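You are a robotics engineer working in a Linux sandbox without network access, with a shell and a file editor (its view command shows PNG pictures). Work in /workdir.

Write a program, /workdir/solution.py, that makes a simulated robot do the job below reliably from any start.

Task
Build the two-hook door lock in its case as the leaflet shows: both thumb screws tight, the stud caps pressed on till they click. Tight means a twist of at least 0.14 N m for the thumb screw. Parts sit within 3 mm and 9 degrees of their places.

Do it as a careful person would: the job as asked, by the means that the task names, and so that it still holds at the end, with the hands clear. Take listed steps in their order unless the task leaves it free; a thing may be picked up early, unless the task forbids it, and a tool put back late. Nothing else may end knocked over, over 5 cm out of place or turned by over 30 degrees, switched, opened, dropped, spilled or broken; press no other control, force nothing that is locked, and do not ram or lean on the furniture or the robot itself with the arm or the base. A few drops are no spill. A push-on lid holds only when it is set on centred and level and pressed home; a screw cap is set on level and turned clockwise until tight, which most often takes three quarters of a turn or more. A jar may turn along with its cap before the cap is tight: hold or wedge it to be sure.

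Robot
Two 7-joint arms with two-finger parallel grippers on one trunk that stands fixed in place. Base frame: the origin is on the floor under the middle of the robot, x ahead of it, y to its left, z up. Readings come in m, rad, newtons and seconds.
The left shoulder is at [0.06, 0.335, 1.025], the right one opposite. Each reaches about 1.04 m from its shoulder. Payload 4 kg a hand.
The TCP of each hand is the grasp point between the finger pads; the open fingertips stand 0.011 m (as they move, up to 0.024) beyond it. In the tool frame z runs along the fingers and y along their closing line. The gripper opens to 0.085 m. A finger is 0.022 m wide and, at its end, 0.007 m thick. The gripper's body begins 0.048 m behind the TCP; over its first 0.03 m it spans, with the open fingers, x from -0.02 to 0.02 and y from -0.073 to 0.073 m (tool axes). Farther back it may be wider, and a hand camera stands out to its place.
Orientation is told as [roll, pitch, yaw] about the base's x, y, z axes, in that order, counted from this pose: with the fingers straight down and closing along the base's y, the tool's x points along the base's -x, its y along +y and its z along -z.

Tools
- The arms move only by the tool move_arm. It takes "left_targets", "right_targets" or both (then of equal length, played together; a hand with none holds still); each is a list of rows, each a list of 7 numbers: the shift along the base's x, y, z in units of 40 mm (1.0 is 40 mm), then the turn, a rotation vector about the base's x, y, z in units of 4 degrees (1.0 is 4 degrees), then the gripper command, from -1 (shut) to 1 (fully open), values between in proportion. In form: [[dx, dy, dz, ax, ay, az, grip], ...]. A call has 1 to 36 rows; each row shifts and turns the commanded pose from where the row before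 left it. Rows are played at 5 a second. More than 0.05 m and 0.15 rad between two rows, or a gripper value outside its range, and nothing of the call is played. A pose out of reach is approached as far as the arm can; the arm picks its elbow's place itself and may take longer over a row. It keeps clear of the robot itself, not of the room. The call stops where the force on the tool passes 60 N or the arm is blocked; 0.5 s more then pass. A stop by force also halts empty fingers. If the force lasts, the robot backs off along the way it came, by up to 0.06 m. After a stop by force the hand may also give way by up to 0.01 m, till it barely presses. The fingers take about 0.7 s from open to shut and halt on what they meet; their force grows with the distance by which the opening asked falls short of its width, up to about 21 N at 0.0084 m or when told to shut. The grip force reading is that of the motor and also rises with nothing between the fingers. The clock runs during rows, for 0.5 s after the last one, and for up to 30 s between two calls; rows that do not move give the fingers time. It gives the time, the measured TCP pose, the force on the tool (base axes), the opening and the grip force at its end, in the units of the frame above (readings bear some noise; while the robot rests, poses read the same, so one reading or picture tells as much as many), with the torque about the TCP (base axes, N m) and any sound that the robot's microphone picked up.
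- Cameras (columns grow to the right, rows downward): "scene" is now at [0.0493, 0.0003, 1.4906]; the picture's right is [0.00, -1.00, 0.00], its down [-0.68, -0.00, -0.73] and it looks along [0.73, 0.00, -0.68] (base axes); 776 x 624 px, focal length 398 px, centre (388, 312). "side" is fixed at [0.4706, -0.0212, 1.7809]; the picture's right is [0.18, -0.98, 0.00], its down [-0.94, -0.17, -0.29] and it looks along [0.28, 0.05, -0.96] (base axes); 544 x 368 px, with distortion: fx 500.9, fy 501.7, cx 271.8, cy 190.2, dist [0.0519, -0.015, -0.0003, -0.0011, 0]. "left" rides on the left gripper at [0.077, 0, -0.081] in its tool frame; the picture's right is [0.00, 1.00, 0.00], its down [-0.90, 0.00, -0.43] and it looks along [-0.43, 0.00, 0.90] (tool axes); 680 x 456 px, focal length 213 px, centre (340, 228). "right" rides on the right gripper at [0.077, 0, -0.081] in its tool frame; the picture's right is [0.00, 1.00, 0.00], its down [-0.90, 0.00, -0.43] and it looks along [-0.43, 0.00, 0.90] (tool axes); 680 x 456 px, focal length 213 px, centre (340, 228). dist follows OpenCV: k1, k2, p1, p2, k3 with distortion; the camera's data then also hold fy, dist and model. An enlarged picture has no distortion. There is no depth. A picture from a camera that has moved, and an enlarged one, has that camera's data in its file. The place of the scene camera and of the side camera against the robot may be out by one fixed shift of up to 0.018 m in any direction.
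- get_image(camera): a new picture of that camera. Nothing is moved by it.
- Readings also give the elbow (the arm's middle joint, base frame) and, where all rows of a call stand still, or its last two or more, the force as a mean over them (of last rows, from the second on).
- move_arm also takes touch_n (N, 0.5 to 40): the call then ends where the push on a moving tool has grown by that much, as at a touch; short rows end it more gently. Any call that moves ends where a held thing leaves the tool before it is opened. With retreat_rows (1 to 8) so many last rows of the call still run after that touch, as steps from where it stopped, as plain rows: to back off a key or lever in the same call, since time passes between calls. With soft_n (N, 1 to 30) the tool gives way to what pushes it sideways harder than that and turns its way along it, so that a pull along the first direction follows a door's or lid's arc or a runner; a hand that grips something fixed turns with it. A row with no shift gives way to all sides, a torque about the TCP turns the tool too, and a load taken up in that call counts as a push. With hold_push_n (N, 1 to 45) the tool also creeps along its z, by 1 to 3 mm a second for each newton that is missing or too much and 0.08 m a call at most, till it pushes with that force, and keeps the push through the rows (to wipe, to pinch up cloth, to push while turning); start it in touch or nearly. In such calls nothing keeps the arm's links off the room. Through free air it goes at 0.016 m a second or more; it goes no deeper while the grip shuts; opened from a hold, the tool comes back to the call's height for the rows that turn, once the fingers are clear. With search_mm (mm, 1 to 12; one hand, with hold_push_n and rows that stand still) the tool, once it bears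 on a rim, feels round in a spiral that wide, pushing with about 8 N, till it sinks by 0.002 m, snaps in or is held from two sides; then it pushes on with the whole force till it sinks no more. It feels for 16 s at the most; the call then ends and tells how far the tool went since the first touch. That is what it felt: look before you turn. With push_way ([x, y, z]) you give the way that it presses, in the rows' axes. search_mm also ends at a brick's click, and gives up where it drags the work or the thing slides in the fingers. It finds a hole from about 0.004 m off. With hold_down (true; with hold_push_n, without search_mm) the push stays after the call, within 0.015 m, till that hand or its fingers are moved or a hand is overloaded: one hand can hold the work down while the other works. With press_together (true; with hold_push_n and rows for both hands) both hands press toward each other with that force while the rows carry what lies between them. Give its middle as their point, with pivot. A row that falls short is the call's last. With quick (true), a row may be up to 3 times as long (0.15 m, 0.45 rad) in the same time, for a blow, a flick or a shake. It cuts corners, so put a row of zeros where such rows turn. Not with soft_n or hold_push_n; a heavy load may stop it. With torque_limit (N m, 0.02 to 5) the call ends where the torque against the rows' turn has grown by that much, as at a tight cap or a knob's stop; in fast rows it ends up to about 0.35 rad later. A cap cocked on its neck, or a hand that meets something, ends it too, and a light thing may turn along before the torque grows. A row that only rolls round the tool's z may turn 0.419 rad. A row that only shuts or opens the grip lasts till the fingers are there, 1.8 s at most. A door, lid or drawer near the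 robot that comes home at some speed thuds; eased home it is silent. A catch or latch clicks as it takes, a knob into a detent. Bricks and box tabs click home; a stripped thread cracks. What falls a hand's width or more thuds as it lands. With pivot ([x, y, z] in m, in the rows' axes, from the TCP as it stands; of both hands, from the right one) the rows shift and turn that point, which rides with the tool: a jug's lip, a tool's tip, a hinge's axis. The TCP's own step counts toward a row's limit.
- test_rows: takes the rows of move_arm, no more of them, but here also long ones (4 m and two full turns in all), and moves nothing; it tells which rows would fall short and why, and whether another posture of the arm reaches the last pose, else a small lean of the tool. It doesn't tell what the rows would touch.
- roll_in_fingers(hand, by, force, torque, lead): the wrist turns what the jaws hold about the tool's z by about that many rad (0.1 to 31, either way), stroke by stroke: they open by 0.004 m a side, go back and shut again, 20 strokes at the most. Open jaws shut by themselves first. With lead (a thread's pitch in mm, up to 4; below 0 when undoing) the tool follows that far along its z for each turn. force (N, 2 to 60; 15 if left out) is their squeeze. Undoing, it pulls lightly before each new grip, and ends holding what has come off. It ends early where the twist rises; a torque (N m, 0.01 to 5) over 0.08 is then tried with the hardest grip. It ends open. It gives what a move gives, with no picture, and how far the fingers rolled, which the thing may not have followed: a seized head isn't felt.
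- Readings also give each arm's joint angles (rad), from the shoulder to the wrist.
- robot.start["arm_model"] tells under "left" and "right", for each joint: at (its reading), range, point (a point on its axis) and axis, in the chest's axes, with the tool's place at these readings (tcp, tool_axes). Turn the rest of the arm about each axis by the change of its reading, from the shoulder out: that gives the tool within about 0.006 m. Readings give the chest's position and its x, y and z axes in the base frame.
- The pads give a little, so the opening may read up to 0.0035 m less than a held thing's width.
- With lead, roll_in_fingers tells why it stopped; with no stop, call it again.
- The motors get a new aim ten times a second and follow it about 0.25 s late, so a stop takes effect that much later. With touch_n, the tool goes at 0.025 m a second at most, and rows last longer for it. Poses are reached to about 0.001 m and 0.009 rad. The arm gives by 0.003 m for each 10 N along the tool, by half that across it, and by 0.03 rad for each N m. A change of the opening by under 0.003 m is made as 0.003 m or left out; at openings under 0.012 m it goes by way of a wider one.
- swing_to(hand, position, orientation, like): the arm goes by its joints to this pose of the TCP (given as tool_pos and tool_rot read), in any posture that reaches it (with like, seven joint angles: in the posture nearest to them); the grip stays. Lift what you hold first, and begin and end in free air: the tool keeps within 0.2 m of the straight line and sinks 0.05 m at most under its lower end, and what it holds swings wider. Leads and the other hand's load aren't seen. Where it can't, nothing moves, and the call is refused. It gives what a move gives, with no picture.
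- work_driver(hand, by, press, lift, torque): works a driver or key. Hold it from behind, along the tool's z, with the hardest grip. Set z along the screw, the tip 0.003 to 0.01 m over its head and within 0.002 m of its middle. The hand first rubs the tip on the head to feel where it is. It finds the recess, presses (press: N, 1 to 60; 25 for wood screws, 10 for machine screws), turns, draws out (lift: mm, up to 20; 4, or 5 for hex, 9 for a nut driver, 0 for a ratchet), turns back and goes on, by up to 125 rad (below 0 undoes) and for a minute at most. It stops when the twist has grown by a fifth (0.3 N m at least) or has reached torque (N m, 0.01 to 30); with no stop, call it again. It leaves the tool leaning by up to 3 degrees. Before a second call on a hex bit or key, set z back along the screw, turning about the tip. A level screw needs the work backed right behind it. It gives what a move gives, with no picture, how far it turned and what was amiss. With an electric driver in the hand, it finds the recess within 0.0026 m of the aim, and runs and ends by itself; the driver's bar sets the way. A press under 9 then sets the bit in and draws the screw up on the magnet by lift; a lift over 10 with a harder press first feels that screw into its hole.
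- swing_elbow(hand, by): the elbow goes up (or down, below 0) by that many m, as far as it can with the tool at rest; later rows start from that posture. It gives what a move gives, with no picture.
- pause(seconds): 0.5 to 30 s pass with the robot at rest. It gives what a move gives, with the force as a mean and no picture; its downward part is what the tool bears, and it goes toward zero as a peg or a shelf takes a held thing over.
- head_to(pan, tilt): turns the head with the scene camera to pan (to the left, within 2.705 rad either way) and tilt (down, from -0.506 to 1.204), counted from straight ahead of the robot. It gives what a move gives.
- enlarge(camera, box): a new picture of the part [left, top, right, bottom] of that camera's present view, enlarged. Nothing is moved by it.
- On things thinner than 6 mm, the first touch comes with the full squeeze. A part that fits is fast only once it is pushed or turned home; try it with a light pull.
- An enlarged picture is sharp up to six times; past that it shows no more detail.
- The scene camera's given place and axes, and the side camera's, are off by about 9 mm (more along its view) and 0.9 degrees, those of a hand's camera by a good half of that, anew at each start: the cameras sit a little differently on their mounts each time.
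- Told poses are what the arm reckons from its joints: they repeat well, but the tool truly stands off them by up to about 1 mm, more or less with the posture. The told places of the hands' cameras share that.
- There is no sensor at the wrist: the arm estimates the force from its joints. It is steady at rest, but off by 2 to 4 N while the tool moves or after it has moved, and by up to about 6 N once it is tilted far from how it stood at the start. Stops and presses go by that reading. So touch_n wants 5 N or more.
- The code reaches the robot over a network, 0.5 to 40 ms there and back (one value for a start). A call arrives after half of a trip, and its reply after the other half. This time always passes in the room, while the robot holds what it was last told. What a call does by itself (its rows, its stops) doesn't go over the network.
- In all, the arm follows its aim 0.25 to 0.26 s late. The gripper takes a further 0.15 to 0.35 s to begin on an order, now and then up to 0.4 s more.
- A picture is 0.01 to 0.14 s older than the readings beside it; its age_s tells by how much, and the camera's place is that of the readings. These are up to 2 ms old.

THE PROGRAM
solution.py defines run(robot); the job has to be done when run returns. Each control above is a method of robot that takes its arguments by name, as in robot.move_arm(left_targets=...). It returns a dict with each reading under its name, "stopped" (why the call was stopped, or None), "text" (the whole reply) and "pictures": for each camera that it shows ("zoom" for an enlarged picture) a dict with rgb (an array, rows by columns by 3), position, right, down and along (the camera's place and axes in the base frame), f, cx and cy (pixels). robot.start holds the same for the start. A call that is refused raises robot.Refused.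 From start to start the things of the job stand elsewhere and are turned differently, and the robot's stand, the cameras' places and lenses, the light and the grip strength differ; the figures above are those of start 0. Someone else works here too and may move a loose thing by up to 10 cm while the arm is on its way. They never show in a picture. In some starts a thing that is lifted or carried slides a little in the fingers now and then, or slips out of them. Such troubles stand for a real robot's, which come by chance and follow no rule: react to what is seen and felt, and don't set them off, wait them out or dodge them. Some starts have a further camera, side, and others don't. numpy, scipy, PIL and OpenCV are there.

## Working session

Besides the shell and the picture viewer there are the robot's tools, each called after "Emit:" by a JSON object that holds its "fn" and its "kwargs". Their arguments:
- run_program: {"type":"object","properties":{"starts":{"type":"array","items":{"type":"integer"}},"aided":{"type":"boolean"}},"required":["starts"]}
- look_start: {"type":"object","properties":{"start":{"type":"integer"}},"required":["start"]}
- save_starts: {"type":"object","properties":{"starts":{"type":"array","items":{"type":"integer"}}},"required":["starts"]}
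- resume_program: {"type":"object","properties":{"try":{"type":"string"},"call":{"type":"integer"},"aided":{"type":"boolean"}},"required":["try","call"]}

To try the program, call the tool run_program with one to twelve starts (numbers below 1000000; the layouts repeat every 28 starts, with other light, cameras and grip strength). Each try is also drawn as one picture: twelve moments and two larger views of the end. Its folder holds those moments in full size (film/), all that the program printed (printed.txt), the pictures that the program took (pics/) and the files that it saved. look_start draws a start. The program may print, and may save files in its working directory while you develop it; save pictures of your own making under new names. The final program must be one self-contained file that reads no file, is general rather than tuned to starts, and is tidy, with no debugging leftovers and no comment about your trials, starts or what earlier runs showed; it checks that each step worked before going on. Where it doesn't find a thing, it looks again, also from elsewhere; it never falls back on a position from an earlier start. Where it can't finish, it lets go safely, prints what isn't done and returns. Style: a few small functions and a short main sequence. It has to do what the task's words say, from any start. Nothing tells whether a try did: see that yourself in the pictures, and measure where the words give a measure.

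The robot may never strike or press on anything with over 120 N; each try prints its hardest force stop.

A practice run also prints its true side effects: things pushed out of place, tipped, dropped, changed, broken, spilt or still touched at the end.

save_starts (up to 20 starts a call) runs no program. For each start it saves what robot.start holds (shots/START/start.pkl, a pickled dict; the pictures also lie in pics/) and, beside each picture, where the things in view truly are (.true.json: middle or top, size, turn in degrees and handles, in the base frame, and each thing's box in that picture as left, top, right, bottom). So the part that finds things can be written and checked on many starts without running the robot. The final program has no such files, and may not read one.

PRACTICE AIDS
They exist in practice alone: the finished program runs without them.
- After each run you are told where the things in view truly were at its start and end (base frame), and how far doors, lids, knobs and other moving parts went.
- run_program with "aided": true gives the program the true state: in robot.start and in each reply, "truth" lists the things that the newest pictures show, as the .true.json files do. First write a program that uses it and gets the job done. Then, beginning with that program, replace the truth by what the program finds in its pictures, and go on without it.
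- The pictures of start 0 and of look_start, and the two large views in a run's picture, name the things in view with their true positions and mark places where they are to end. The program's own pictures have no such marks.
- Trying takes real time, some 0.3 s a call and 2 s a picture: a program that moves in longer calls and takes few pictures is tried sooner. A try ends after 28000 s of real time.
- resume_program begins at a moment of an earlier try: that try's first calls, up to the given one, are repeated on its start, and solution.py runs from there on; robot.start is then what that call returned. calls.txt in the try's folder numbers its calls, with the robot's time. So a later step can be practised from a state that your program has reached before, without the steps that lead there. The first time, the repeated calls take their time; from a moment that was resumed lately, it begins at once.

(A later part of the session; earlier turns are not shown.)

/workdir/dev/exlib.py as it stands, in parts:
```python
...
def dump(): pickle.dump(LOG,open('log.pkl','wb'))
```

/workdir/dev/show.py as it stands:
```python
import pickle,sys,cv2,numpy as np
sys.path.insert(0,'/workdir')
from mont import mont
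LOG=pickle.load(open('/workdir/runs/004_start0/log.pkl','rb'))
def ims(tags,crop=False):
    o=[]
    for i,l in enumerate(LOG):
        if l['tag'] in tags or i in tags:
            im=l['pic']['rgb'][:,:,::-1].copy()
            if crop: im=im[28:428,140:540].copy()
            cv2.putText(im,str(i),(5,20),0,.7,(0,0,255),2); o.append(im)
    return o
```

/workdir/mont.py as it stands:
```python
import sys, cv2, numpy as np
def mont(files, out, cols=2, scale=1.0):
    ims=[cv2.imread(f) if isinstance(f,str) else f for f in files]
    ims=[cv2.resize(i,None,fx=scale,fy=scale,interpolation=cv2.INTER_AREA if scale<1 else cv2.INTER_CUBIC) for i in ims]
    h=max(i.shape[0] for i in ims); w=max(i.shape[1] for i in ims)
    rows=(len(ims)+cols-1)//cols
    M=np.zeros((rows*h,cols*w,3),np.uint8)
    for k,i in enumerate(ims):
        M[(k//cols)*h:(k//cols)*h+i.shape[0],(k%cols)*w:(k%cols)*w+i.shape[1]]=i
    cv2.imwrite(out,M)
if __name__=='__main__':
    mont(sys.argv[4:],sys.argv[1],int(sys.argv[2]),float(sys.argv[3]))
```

View /workdir/tmp/a.png

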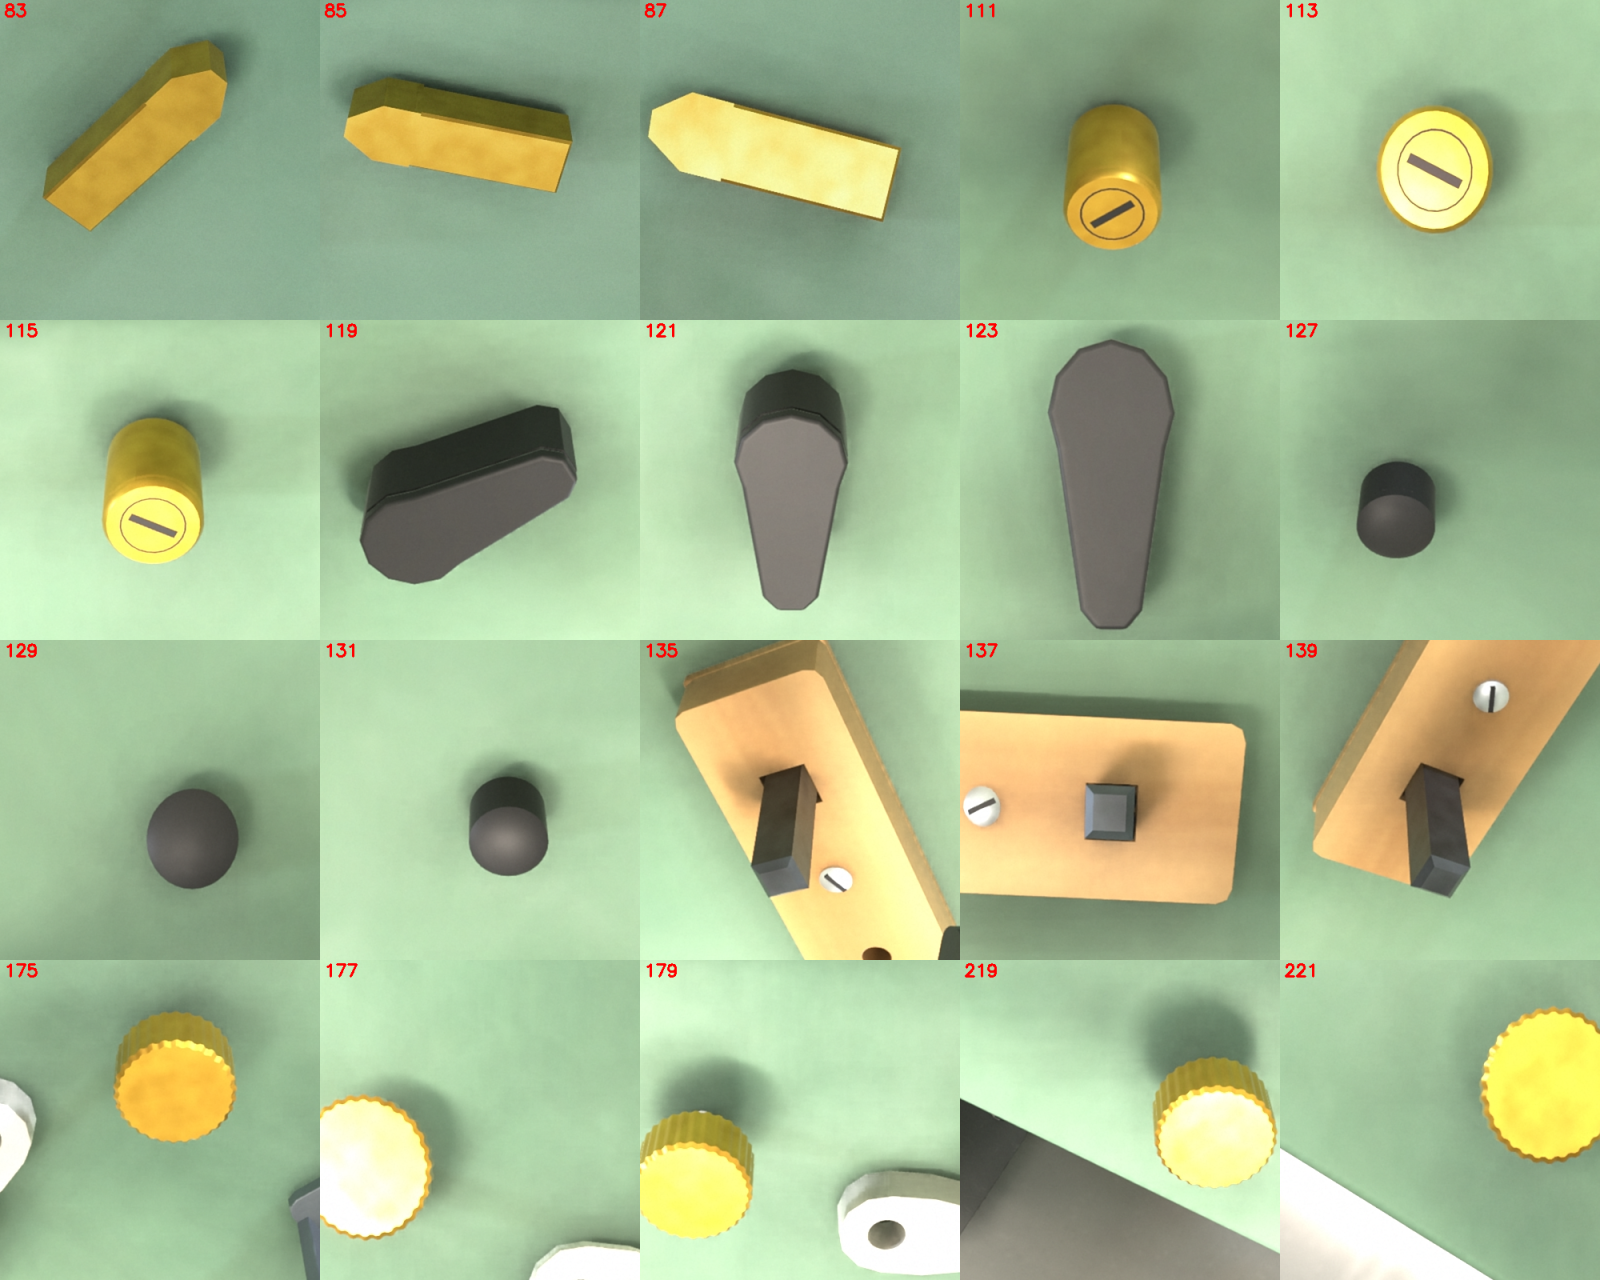

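View /workdir/tmp/b.png

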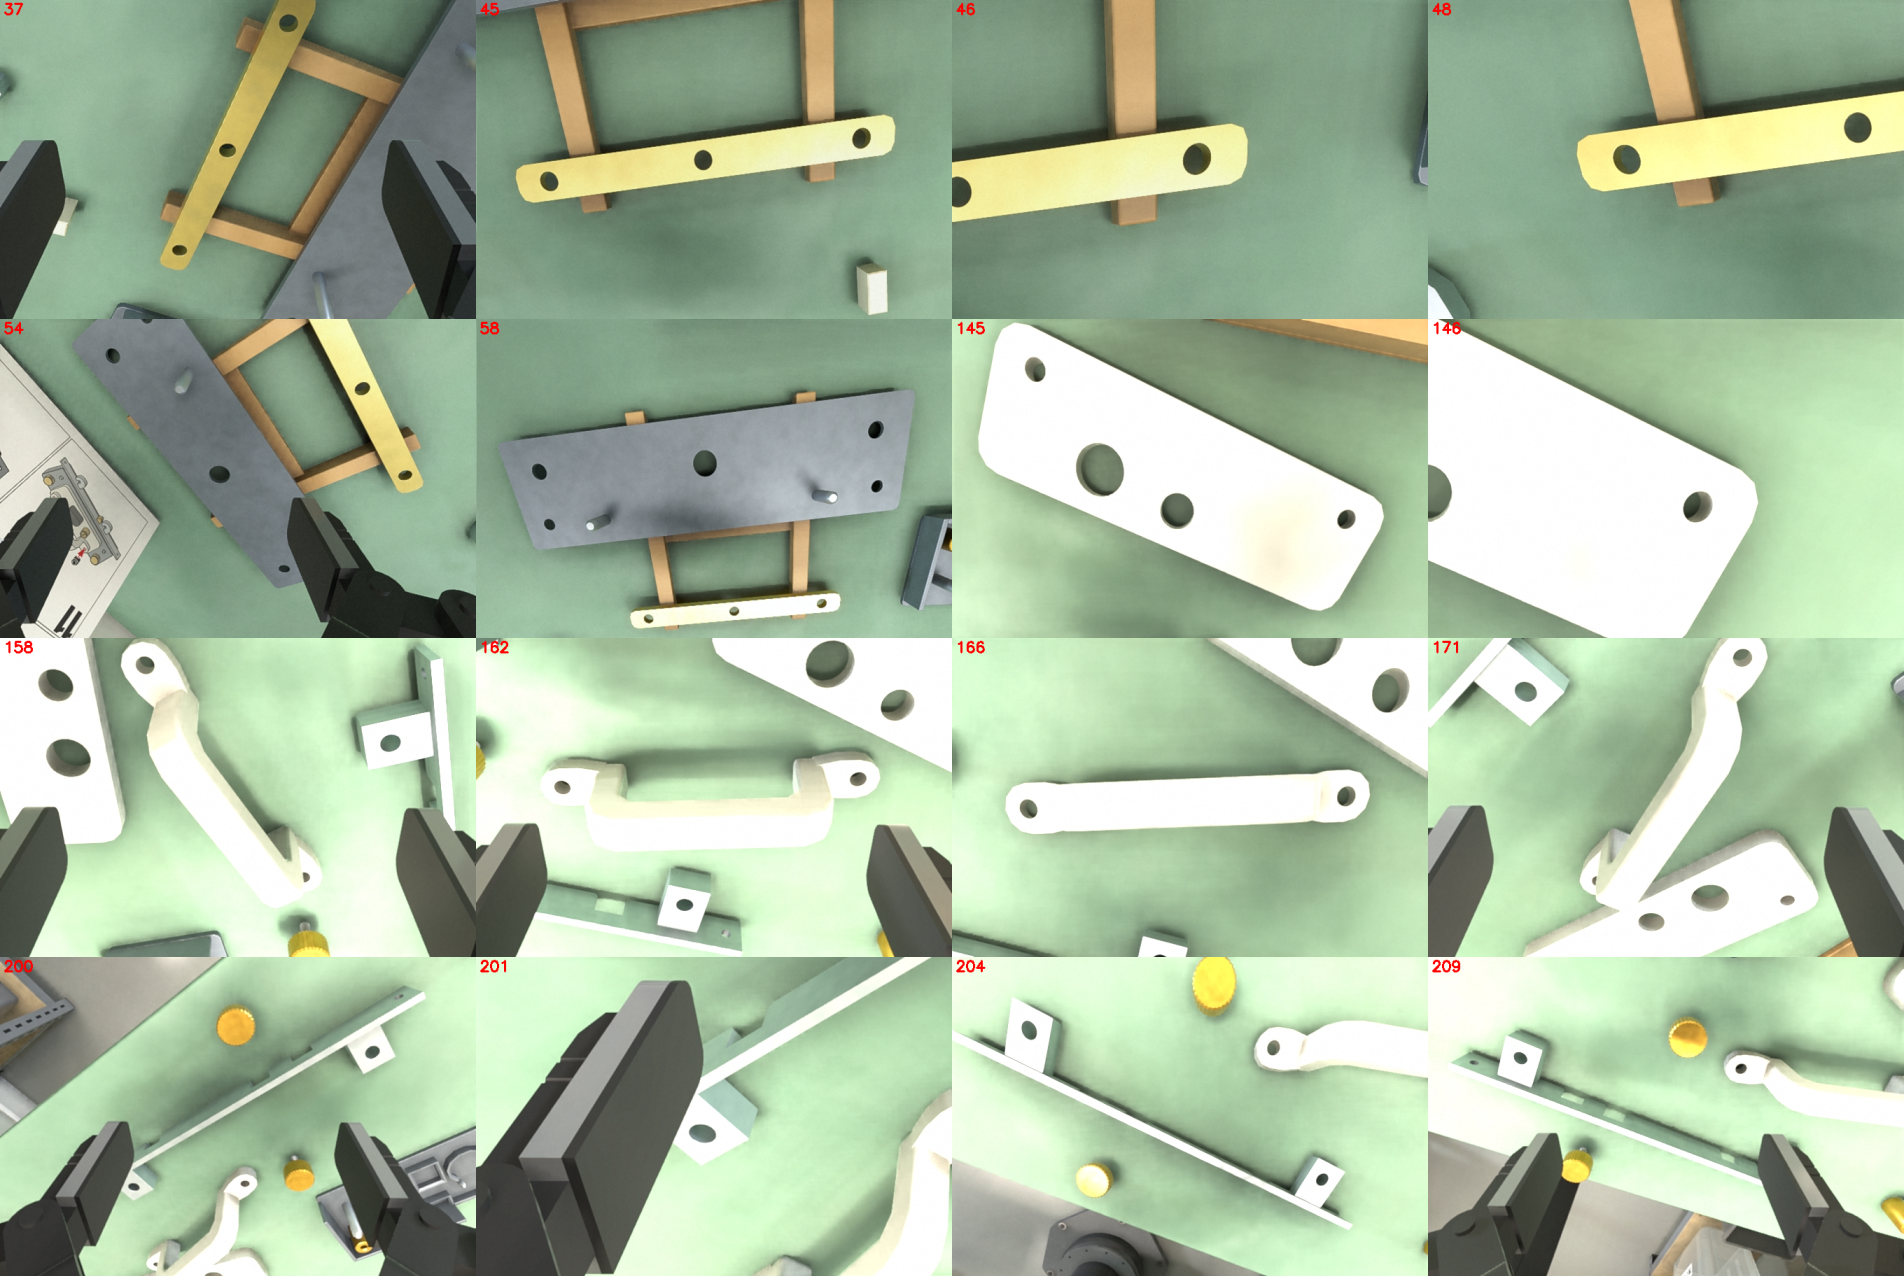

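View /workdir/tmp/c.png

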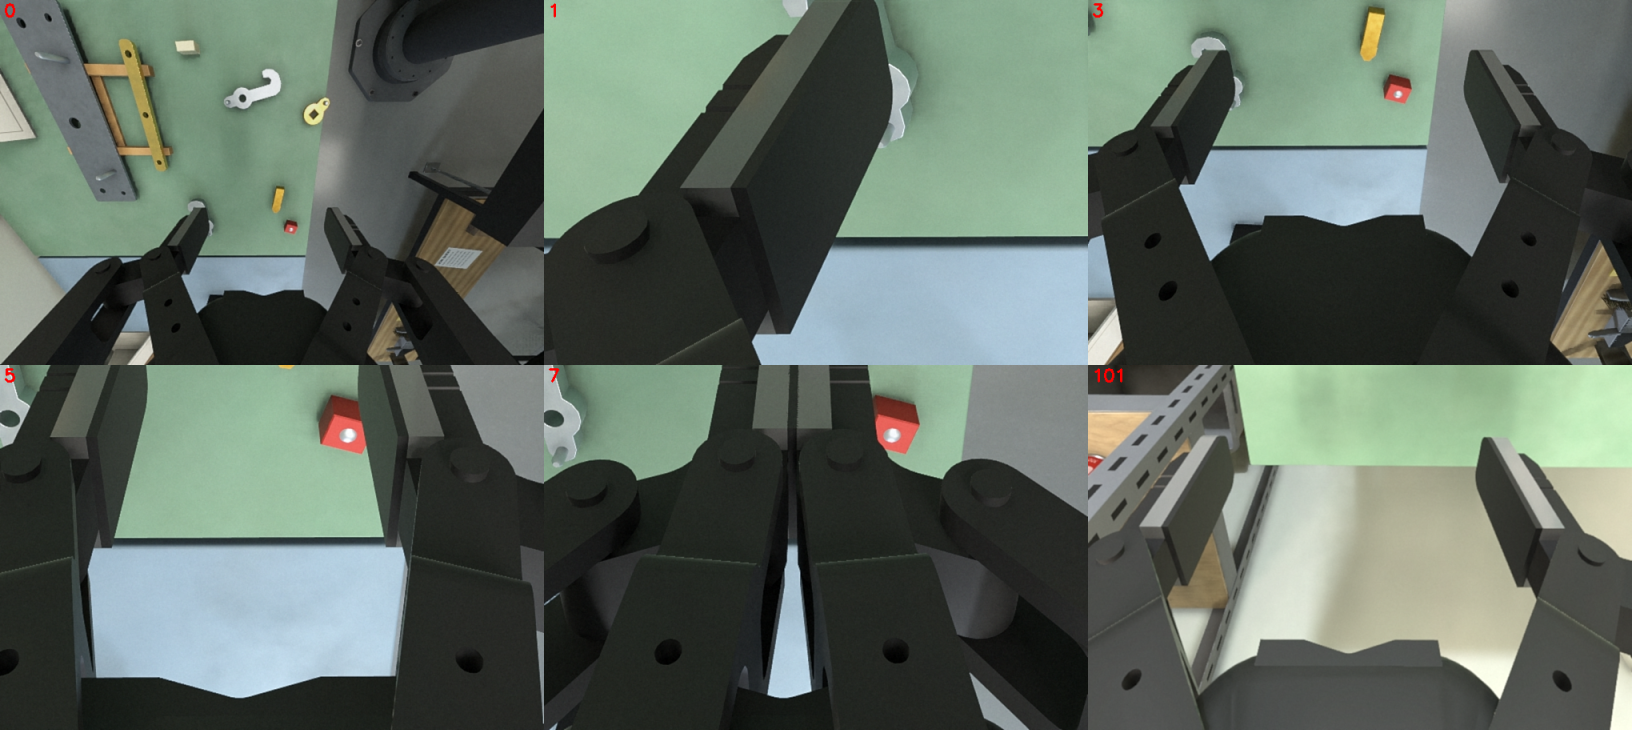

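```bash
cd /workdir; cat > dev/ba.py <<'EOF'
import sys; sys.path.insert(0,'/workdir/dev')
from show import *
from scipy.spatial.transform import Rotation as Rot
from scipy.optimize import least_squares
def nominal(l):
    p=l['pic']; M=np.array([p['right'],p['down'],p['along']]); U,_,V=np.linalg.svd(M)
    return np.array(p['position'])*1e3,(U@V).T
if __name__=='__main__':
  out={}
  for side in ('left','right'):
    V=[l for l in LOG if l['tag']=='full' and l['side']==side]
    rel=[(l['R'].T@(nominal(l)[0]-l['p']*1e3),Rot.from_matrix(l['R'].T@nominal(l)[1])) for l in V]
    print(side,np.mean([r[0] for r in rel],0),np.std([r[0] for r in rel],0),Rot.concatenate([r[1] for r in rel]).mean().as_matrix().round(5),np.std([(r[1]*rel[0][1].inv()).as_rotvec(degrees=True) for r in rel],0))
    sift=cv2.SIFT_create(contrastThreshold=0.01); F=[]
    mask=np.full((456,680),255,np.uint8); mask[340:]=0; mask[262:,:275]=0; mask[262:,405:]=0
    for l in V:
        g=cv2.cvtColor(l['pic']['rgb'],cv2.COLOR_RGB2GRAY); k,d=sift.detectAndCompute(g,mask)
        F.append((np.array([[(x.pt[0]+.25-340)/213.1,(x.pt[1]+.25-228)/213.1,1] for x in k]),d))
    C=[nominal(l) for l in V]; M=[]
    def ground(i): 
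        r=F[i][0]@C[i][1].T; return C[i][0]+r*((748-C[i][0][2])/r[:,2])[:,None]
    for i in range(len(V)):
        for j in range(i):
            m=[a for a,b in cv2.BFMatcher().knnMatch(F[i][1],F[j][1],2) if a.distance<.7*b.distance]
            gi,gj=ground(i),ground(j)
            M+=[(i,j,*F[i][0][a.queryIdx],*F[j][0][a.trainIdx]) for a in m if np.linalg.norm(gi[a.queryIdx]-gj[a.trainIdx])<25 and np.linalg.norm(gi[a.queryIdx]-C[i][0])<350]
    M=np.array(M); I,J=M[:,0].astype(int),M[:,1].astype(int); print(len(M))
    P=np.array([c[0] for c in C]); R=np.array([c[1] for c in C])
    def res(x):
        p=P+R@x[:3]; r=R@Rot.from_rotvec(x[3:],degrees=True).as_matrix()
        a=np.einsum('nij,nj->ni',r[I],M[:,2:5]); b=np.einsum('nij,nj->ni',r[J],M[:,5:8])
        n=np.cross(a,b); n/=np.linalg.norm(n,axis=1)[:,None]
        return ((p[I]-p[J])*n).sum(1)
    s=least_squares(res,np.zeros(6),loss='cauchy',f_scale=1.); s=least_squares(res,s.x,loss='cauchy',f_scale=.4)
    print(s.x.round(2),np.median(abs(s.fun))); out[side]=s.x
  pickle.dump(out,open('/workdir/dev/he0.pkl','wb'))
EOF
python3 dev/ba.py
```

```text
left [ 7.69459671e+01  8.03074249e-02 -8.19555627e+01] [0.38124938 0.44015731 0.1446636 ] [[ 1.2000e-04 -9.0262e-01 -4.3043e-01]
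 [ 1.0000e+00  1.7000e-04 -7.0000e-05]
 [ 1.4000e-04 -4.3043e-01  9.0262e-01]] [0.03489583 0.04039584 0.03032809]
2145
[ 1.98  3.91 -8.15 -0.05  0.7  -0.02] 0.5388145648814062
right [ 76.80788576  -0.16186032 -81.51028006] [0.45899164 0.66716463 0.17074285] [[ 5.0000e-05 -9.0265e-01 -4.3038e-01]
 [ 1.0000e+00  5.0000e-05  1.0000e-05]
 [ 1.0000e-05 -4.3038e-01  9.0265e-01]] [0.04181232 0.05579131 0.04189167]
1173
[ 1.87 -1.01 -2.24  0.18 -0.1  -0.22] 0.6994109921699396
```

```bash
cd /workdir; cat > dev/rect.py <<'EOF'
import sys; sys.path.insert(0,'/workdir/dev')
from ba import *
HE=pickle.load(open('/workdir/dev/he0.pkl','rb'))
def camof(l):
    c,R=nominal(l); x=HE[l['side']]
    return c+R@x[:3],R@Rot.from_rotvec(x[3:],degrees=True).as_matrix()
def rect(i,centre,yaw,z,ext,ppm,grid=5,gain=1,vertical=None):
    l=LOG[i]; c,R=camof(l); p=l['pic']
    x=np.arange(ext[0],ext[1],1/ppm); y=np.arange(ext[3],ext[2],-1/ppm); X,Y=np.meshgrid(x,y)
    a=np.radians(yaw); Z=0*X+740+z
    if vertical is not None: Z=740+Y; Y=0*X+vertical
    W=np.stack([centre[0]+X*np.cos(a)-Y*np.sin(a),centre[1]+X*np.sin(a)+Y*np.cos(a),Z],-1)
    v=(W-c)@R; u=(p['f']*v[...,:2]/v[...,2:]+[p['cx']-.5,p['cy']-.5]).astype(np.float32)
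    im=cv2.remap(p['rgb'][:,:,::-1].copy(),u[...,0],u[...,1],cv2.INTER_CUBIC); im=np.clip(im*float(gain),0,255).astype(np.uint8)
    o=im.copy()
    for g in range(-200,200,grid):
        col=(0,0,255) if g==0 else (255,0,0) if g%(2*grid)==0 else (255,200,0)
        if ext[0]<=g<=ext[1]:
            k=int(round((g-ext[0])*ppm)); cv2.line(o,(k,0),(k,9999),col)
            if g%(2*grid)==0: cv2.putText(im,str(g),(k+1,11),0,.4,(0,0,0)); cv2.putText(o,str(g),(k+1,11),0,.4,(0,0,0))
        if ext[2]<=g<=ext[3]:
            k=int(round((ext[3]-g)*ppm)); cv2.line(o,(0,k),(9999,k),col)
            if g%(2*grid)==0: cv2.putText(im,str(g),(0,k-1),0,.4,(0,0,0)); cv2.putText(o,str(g),(0,k-1),0,.4,(0,0,0))
    return cv2.addWeighted(im,.7,o,.3,0)
EOF
python3 - <<'EOF'
import sys; sys.path.insert(0,'dev')
from rect import *
def mx(l): return np.max(l,0)
def first(l):
    o=l[0].copy()
    for k in l[1:]:
        m=(o[...,1]<70)&(o[...,0]<90)&(o[...,2]<90); o[m]=k[m]
    return o
a=first([rect(i,(752,8),-94,3,(-120,120,-40,40),7.5) for i in (193,192,194,191)])
b=rect(196,(752,8),-94,22,(-120,120,-40,40),7.5)
c=rect(191,(752,8),-94,22,(-120,120,-40,40),7.5)
mont([a,c,b],'tmp/a.png',1)
EOF
```

```text
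(no output)
```

View /workdir/tmp/a.png

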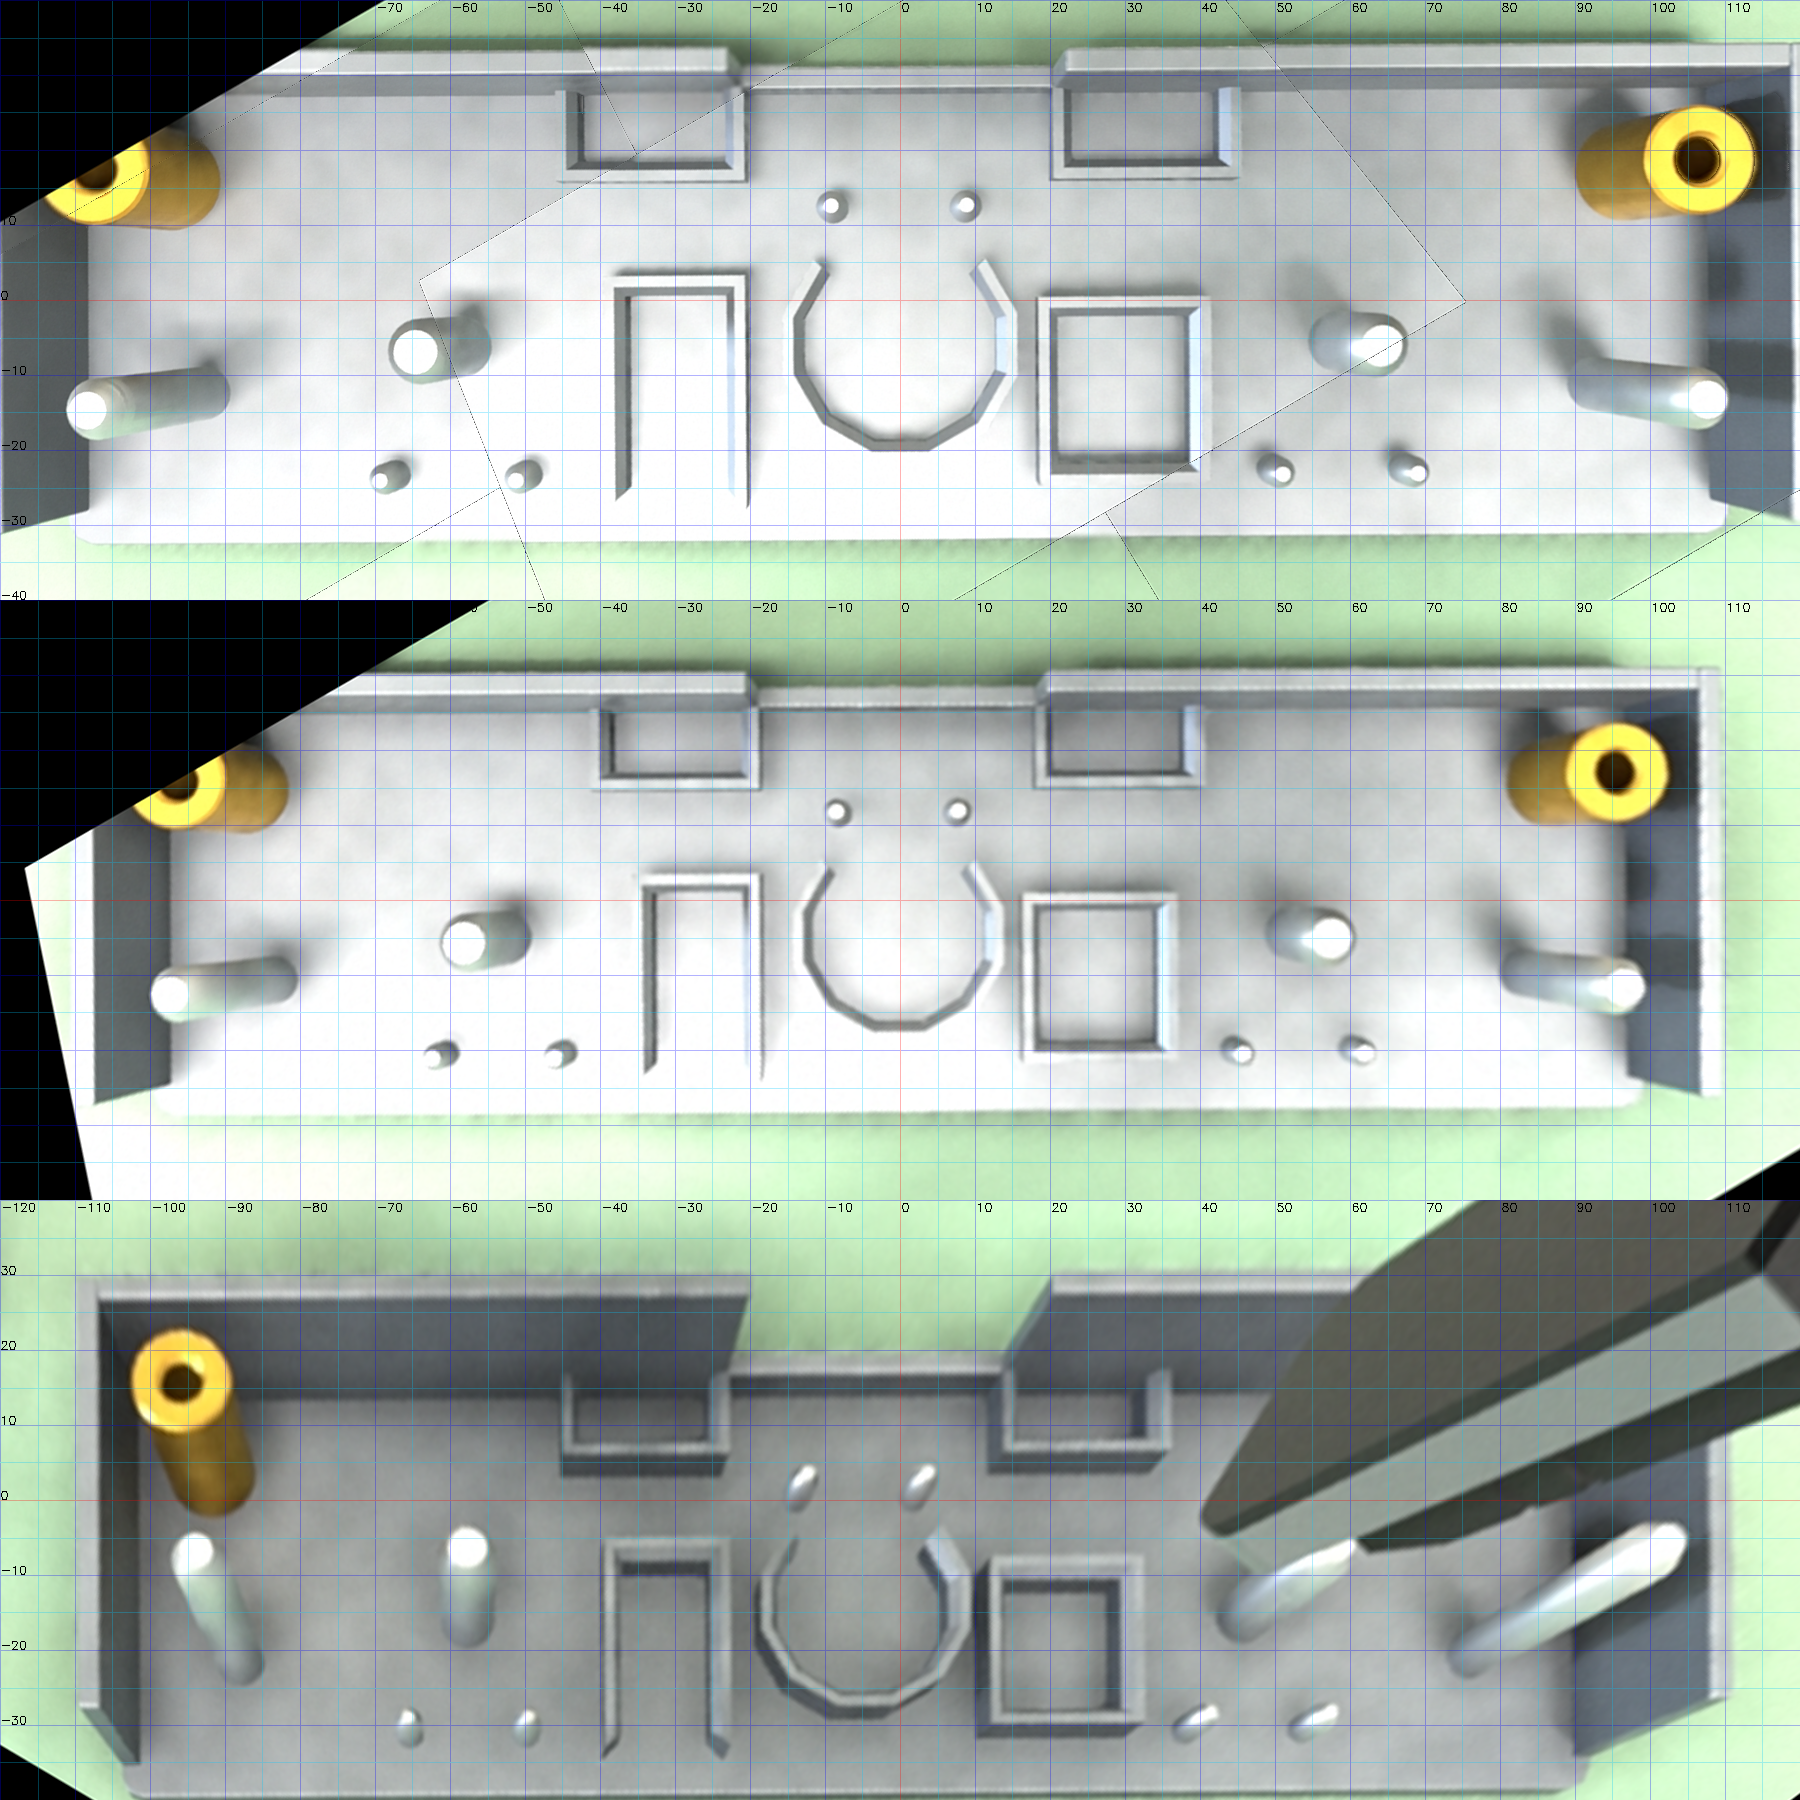

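```bash
cd /workdir; python3 - <<'EOF'
import sys; sys.path.insert(0,'dev')
from rect import *
L=[rect(25,(619,213),-76,8,(-20,20,-40,40),11),rect(15,(541,234),137,8,(-20,20,-40,40),11),rect(87,(586,359),170,11,(-20,20,-40,40),11),rect(123,(705,-384),175-90,16,(-20,20,-40,40),11)]
mont(L,'tmp/a.png',4)
def first(l):
    o=l[0].copy()
    for k in l[1:]:
        m=(o[...,1]<70)&(o[...,0]<90)&(o[...,2]<90); o[m]=k[m]
    return o
E=lambda a,b:(-130,130,a,b)
L=[rect(45,(743,239),-90,16,E(-12,12),7),first([rect(i,(825,248),90,13,E(-35,35),7) for i in (60,59,61,58)]),rect(145,(740,-255),-103,9,E(-30,30),7),rect(166,(679,-191),105,6,E(-15,15),7),first([rect(i,(612,-102),-92,18,E(-22,22),7) for i in (206,205,207,204)]),rect(209,(612,-102),-92,18,E(-5,25),7,vertical=-11),rect(162,(679,-191),105,18,E(-5,50),7,vertical=-7)]
cv2.imwrite('tmp/b.png',np.vstack(L))
EOF
```

```text
(no output)
```

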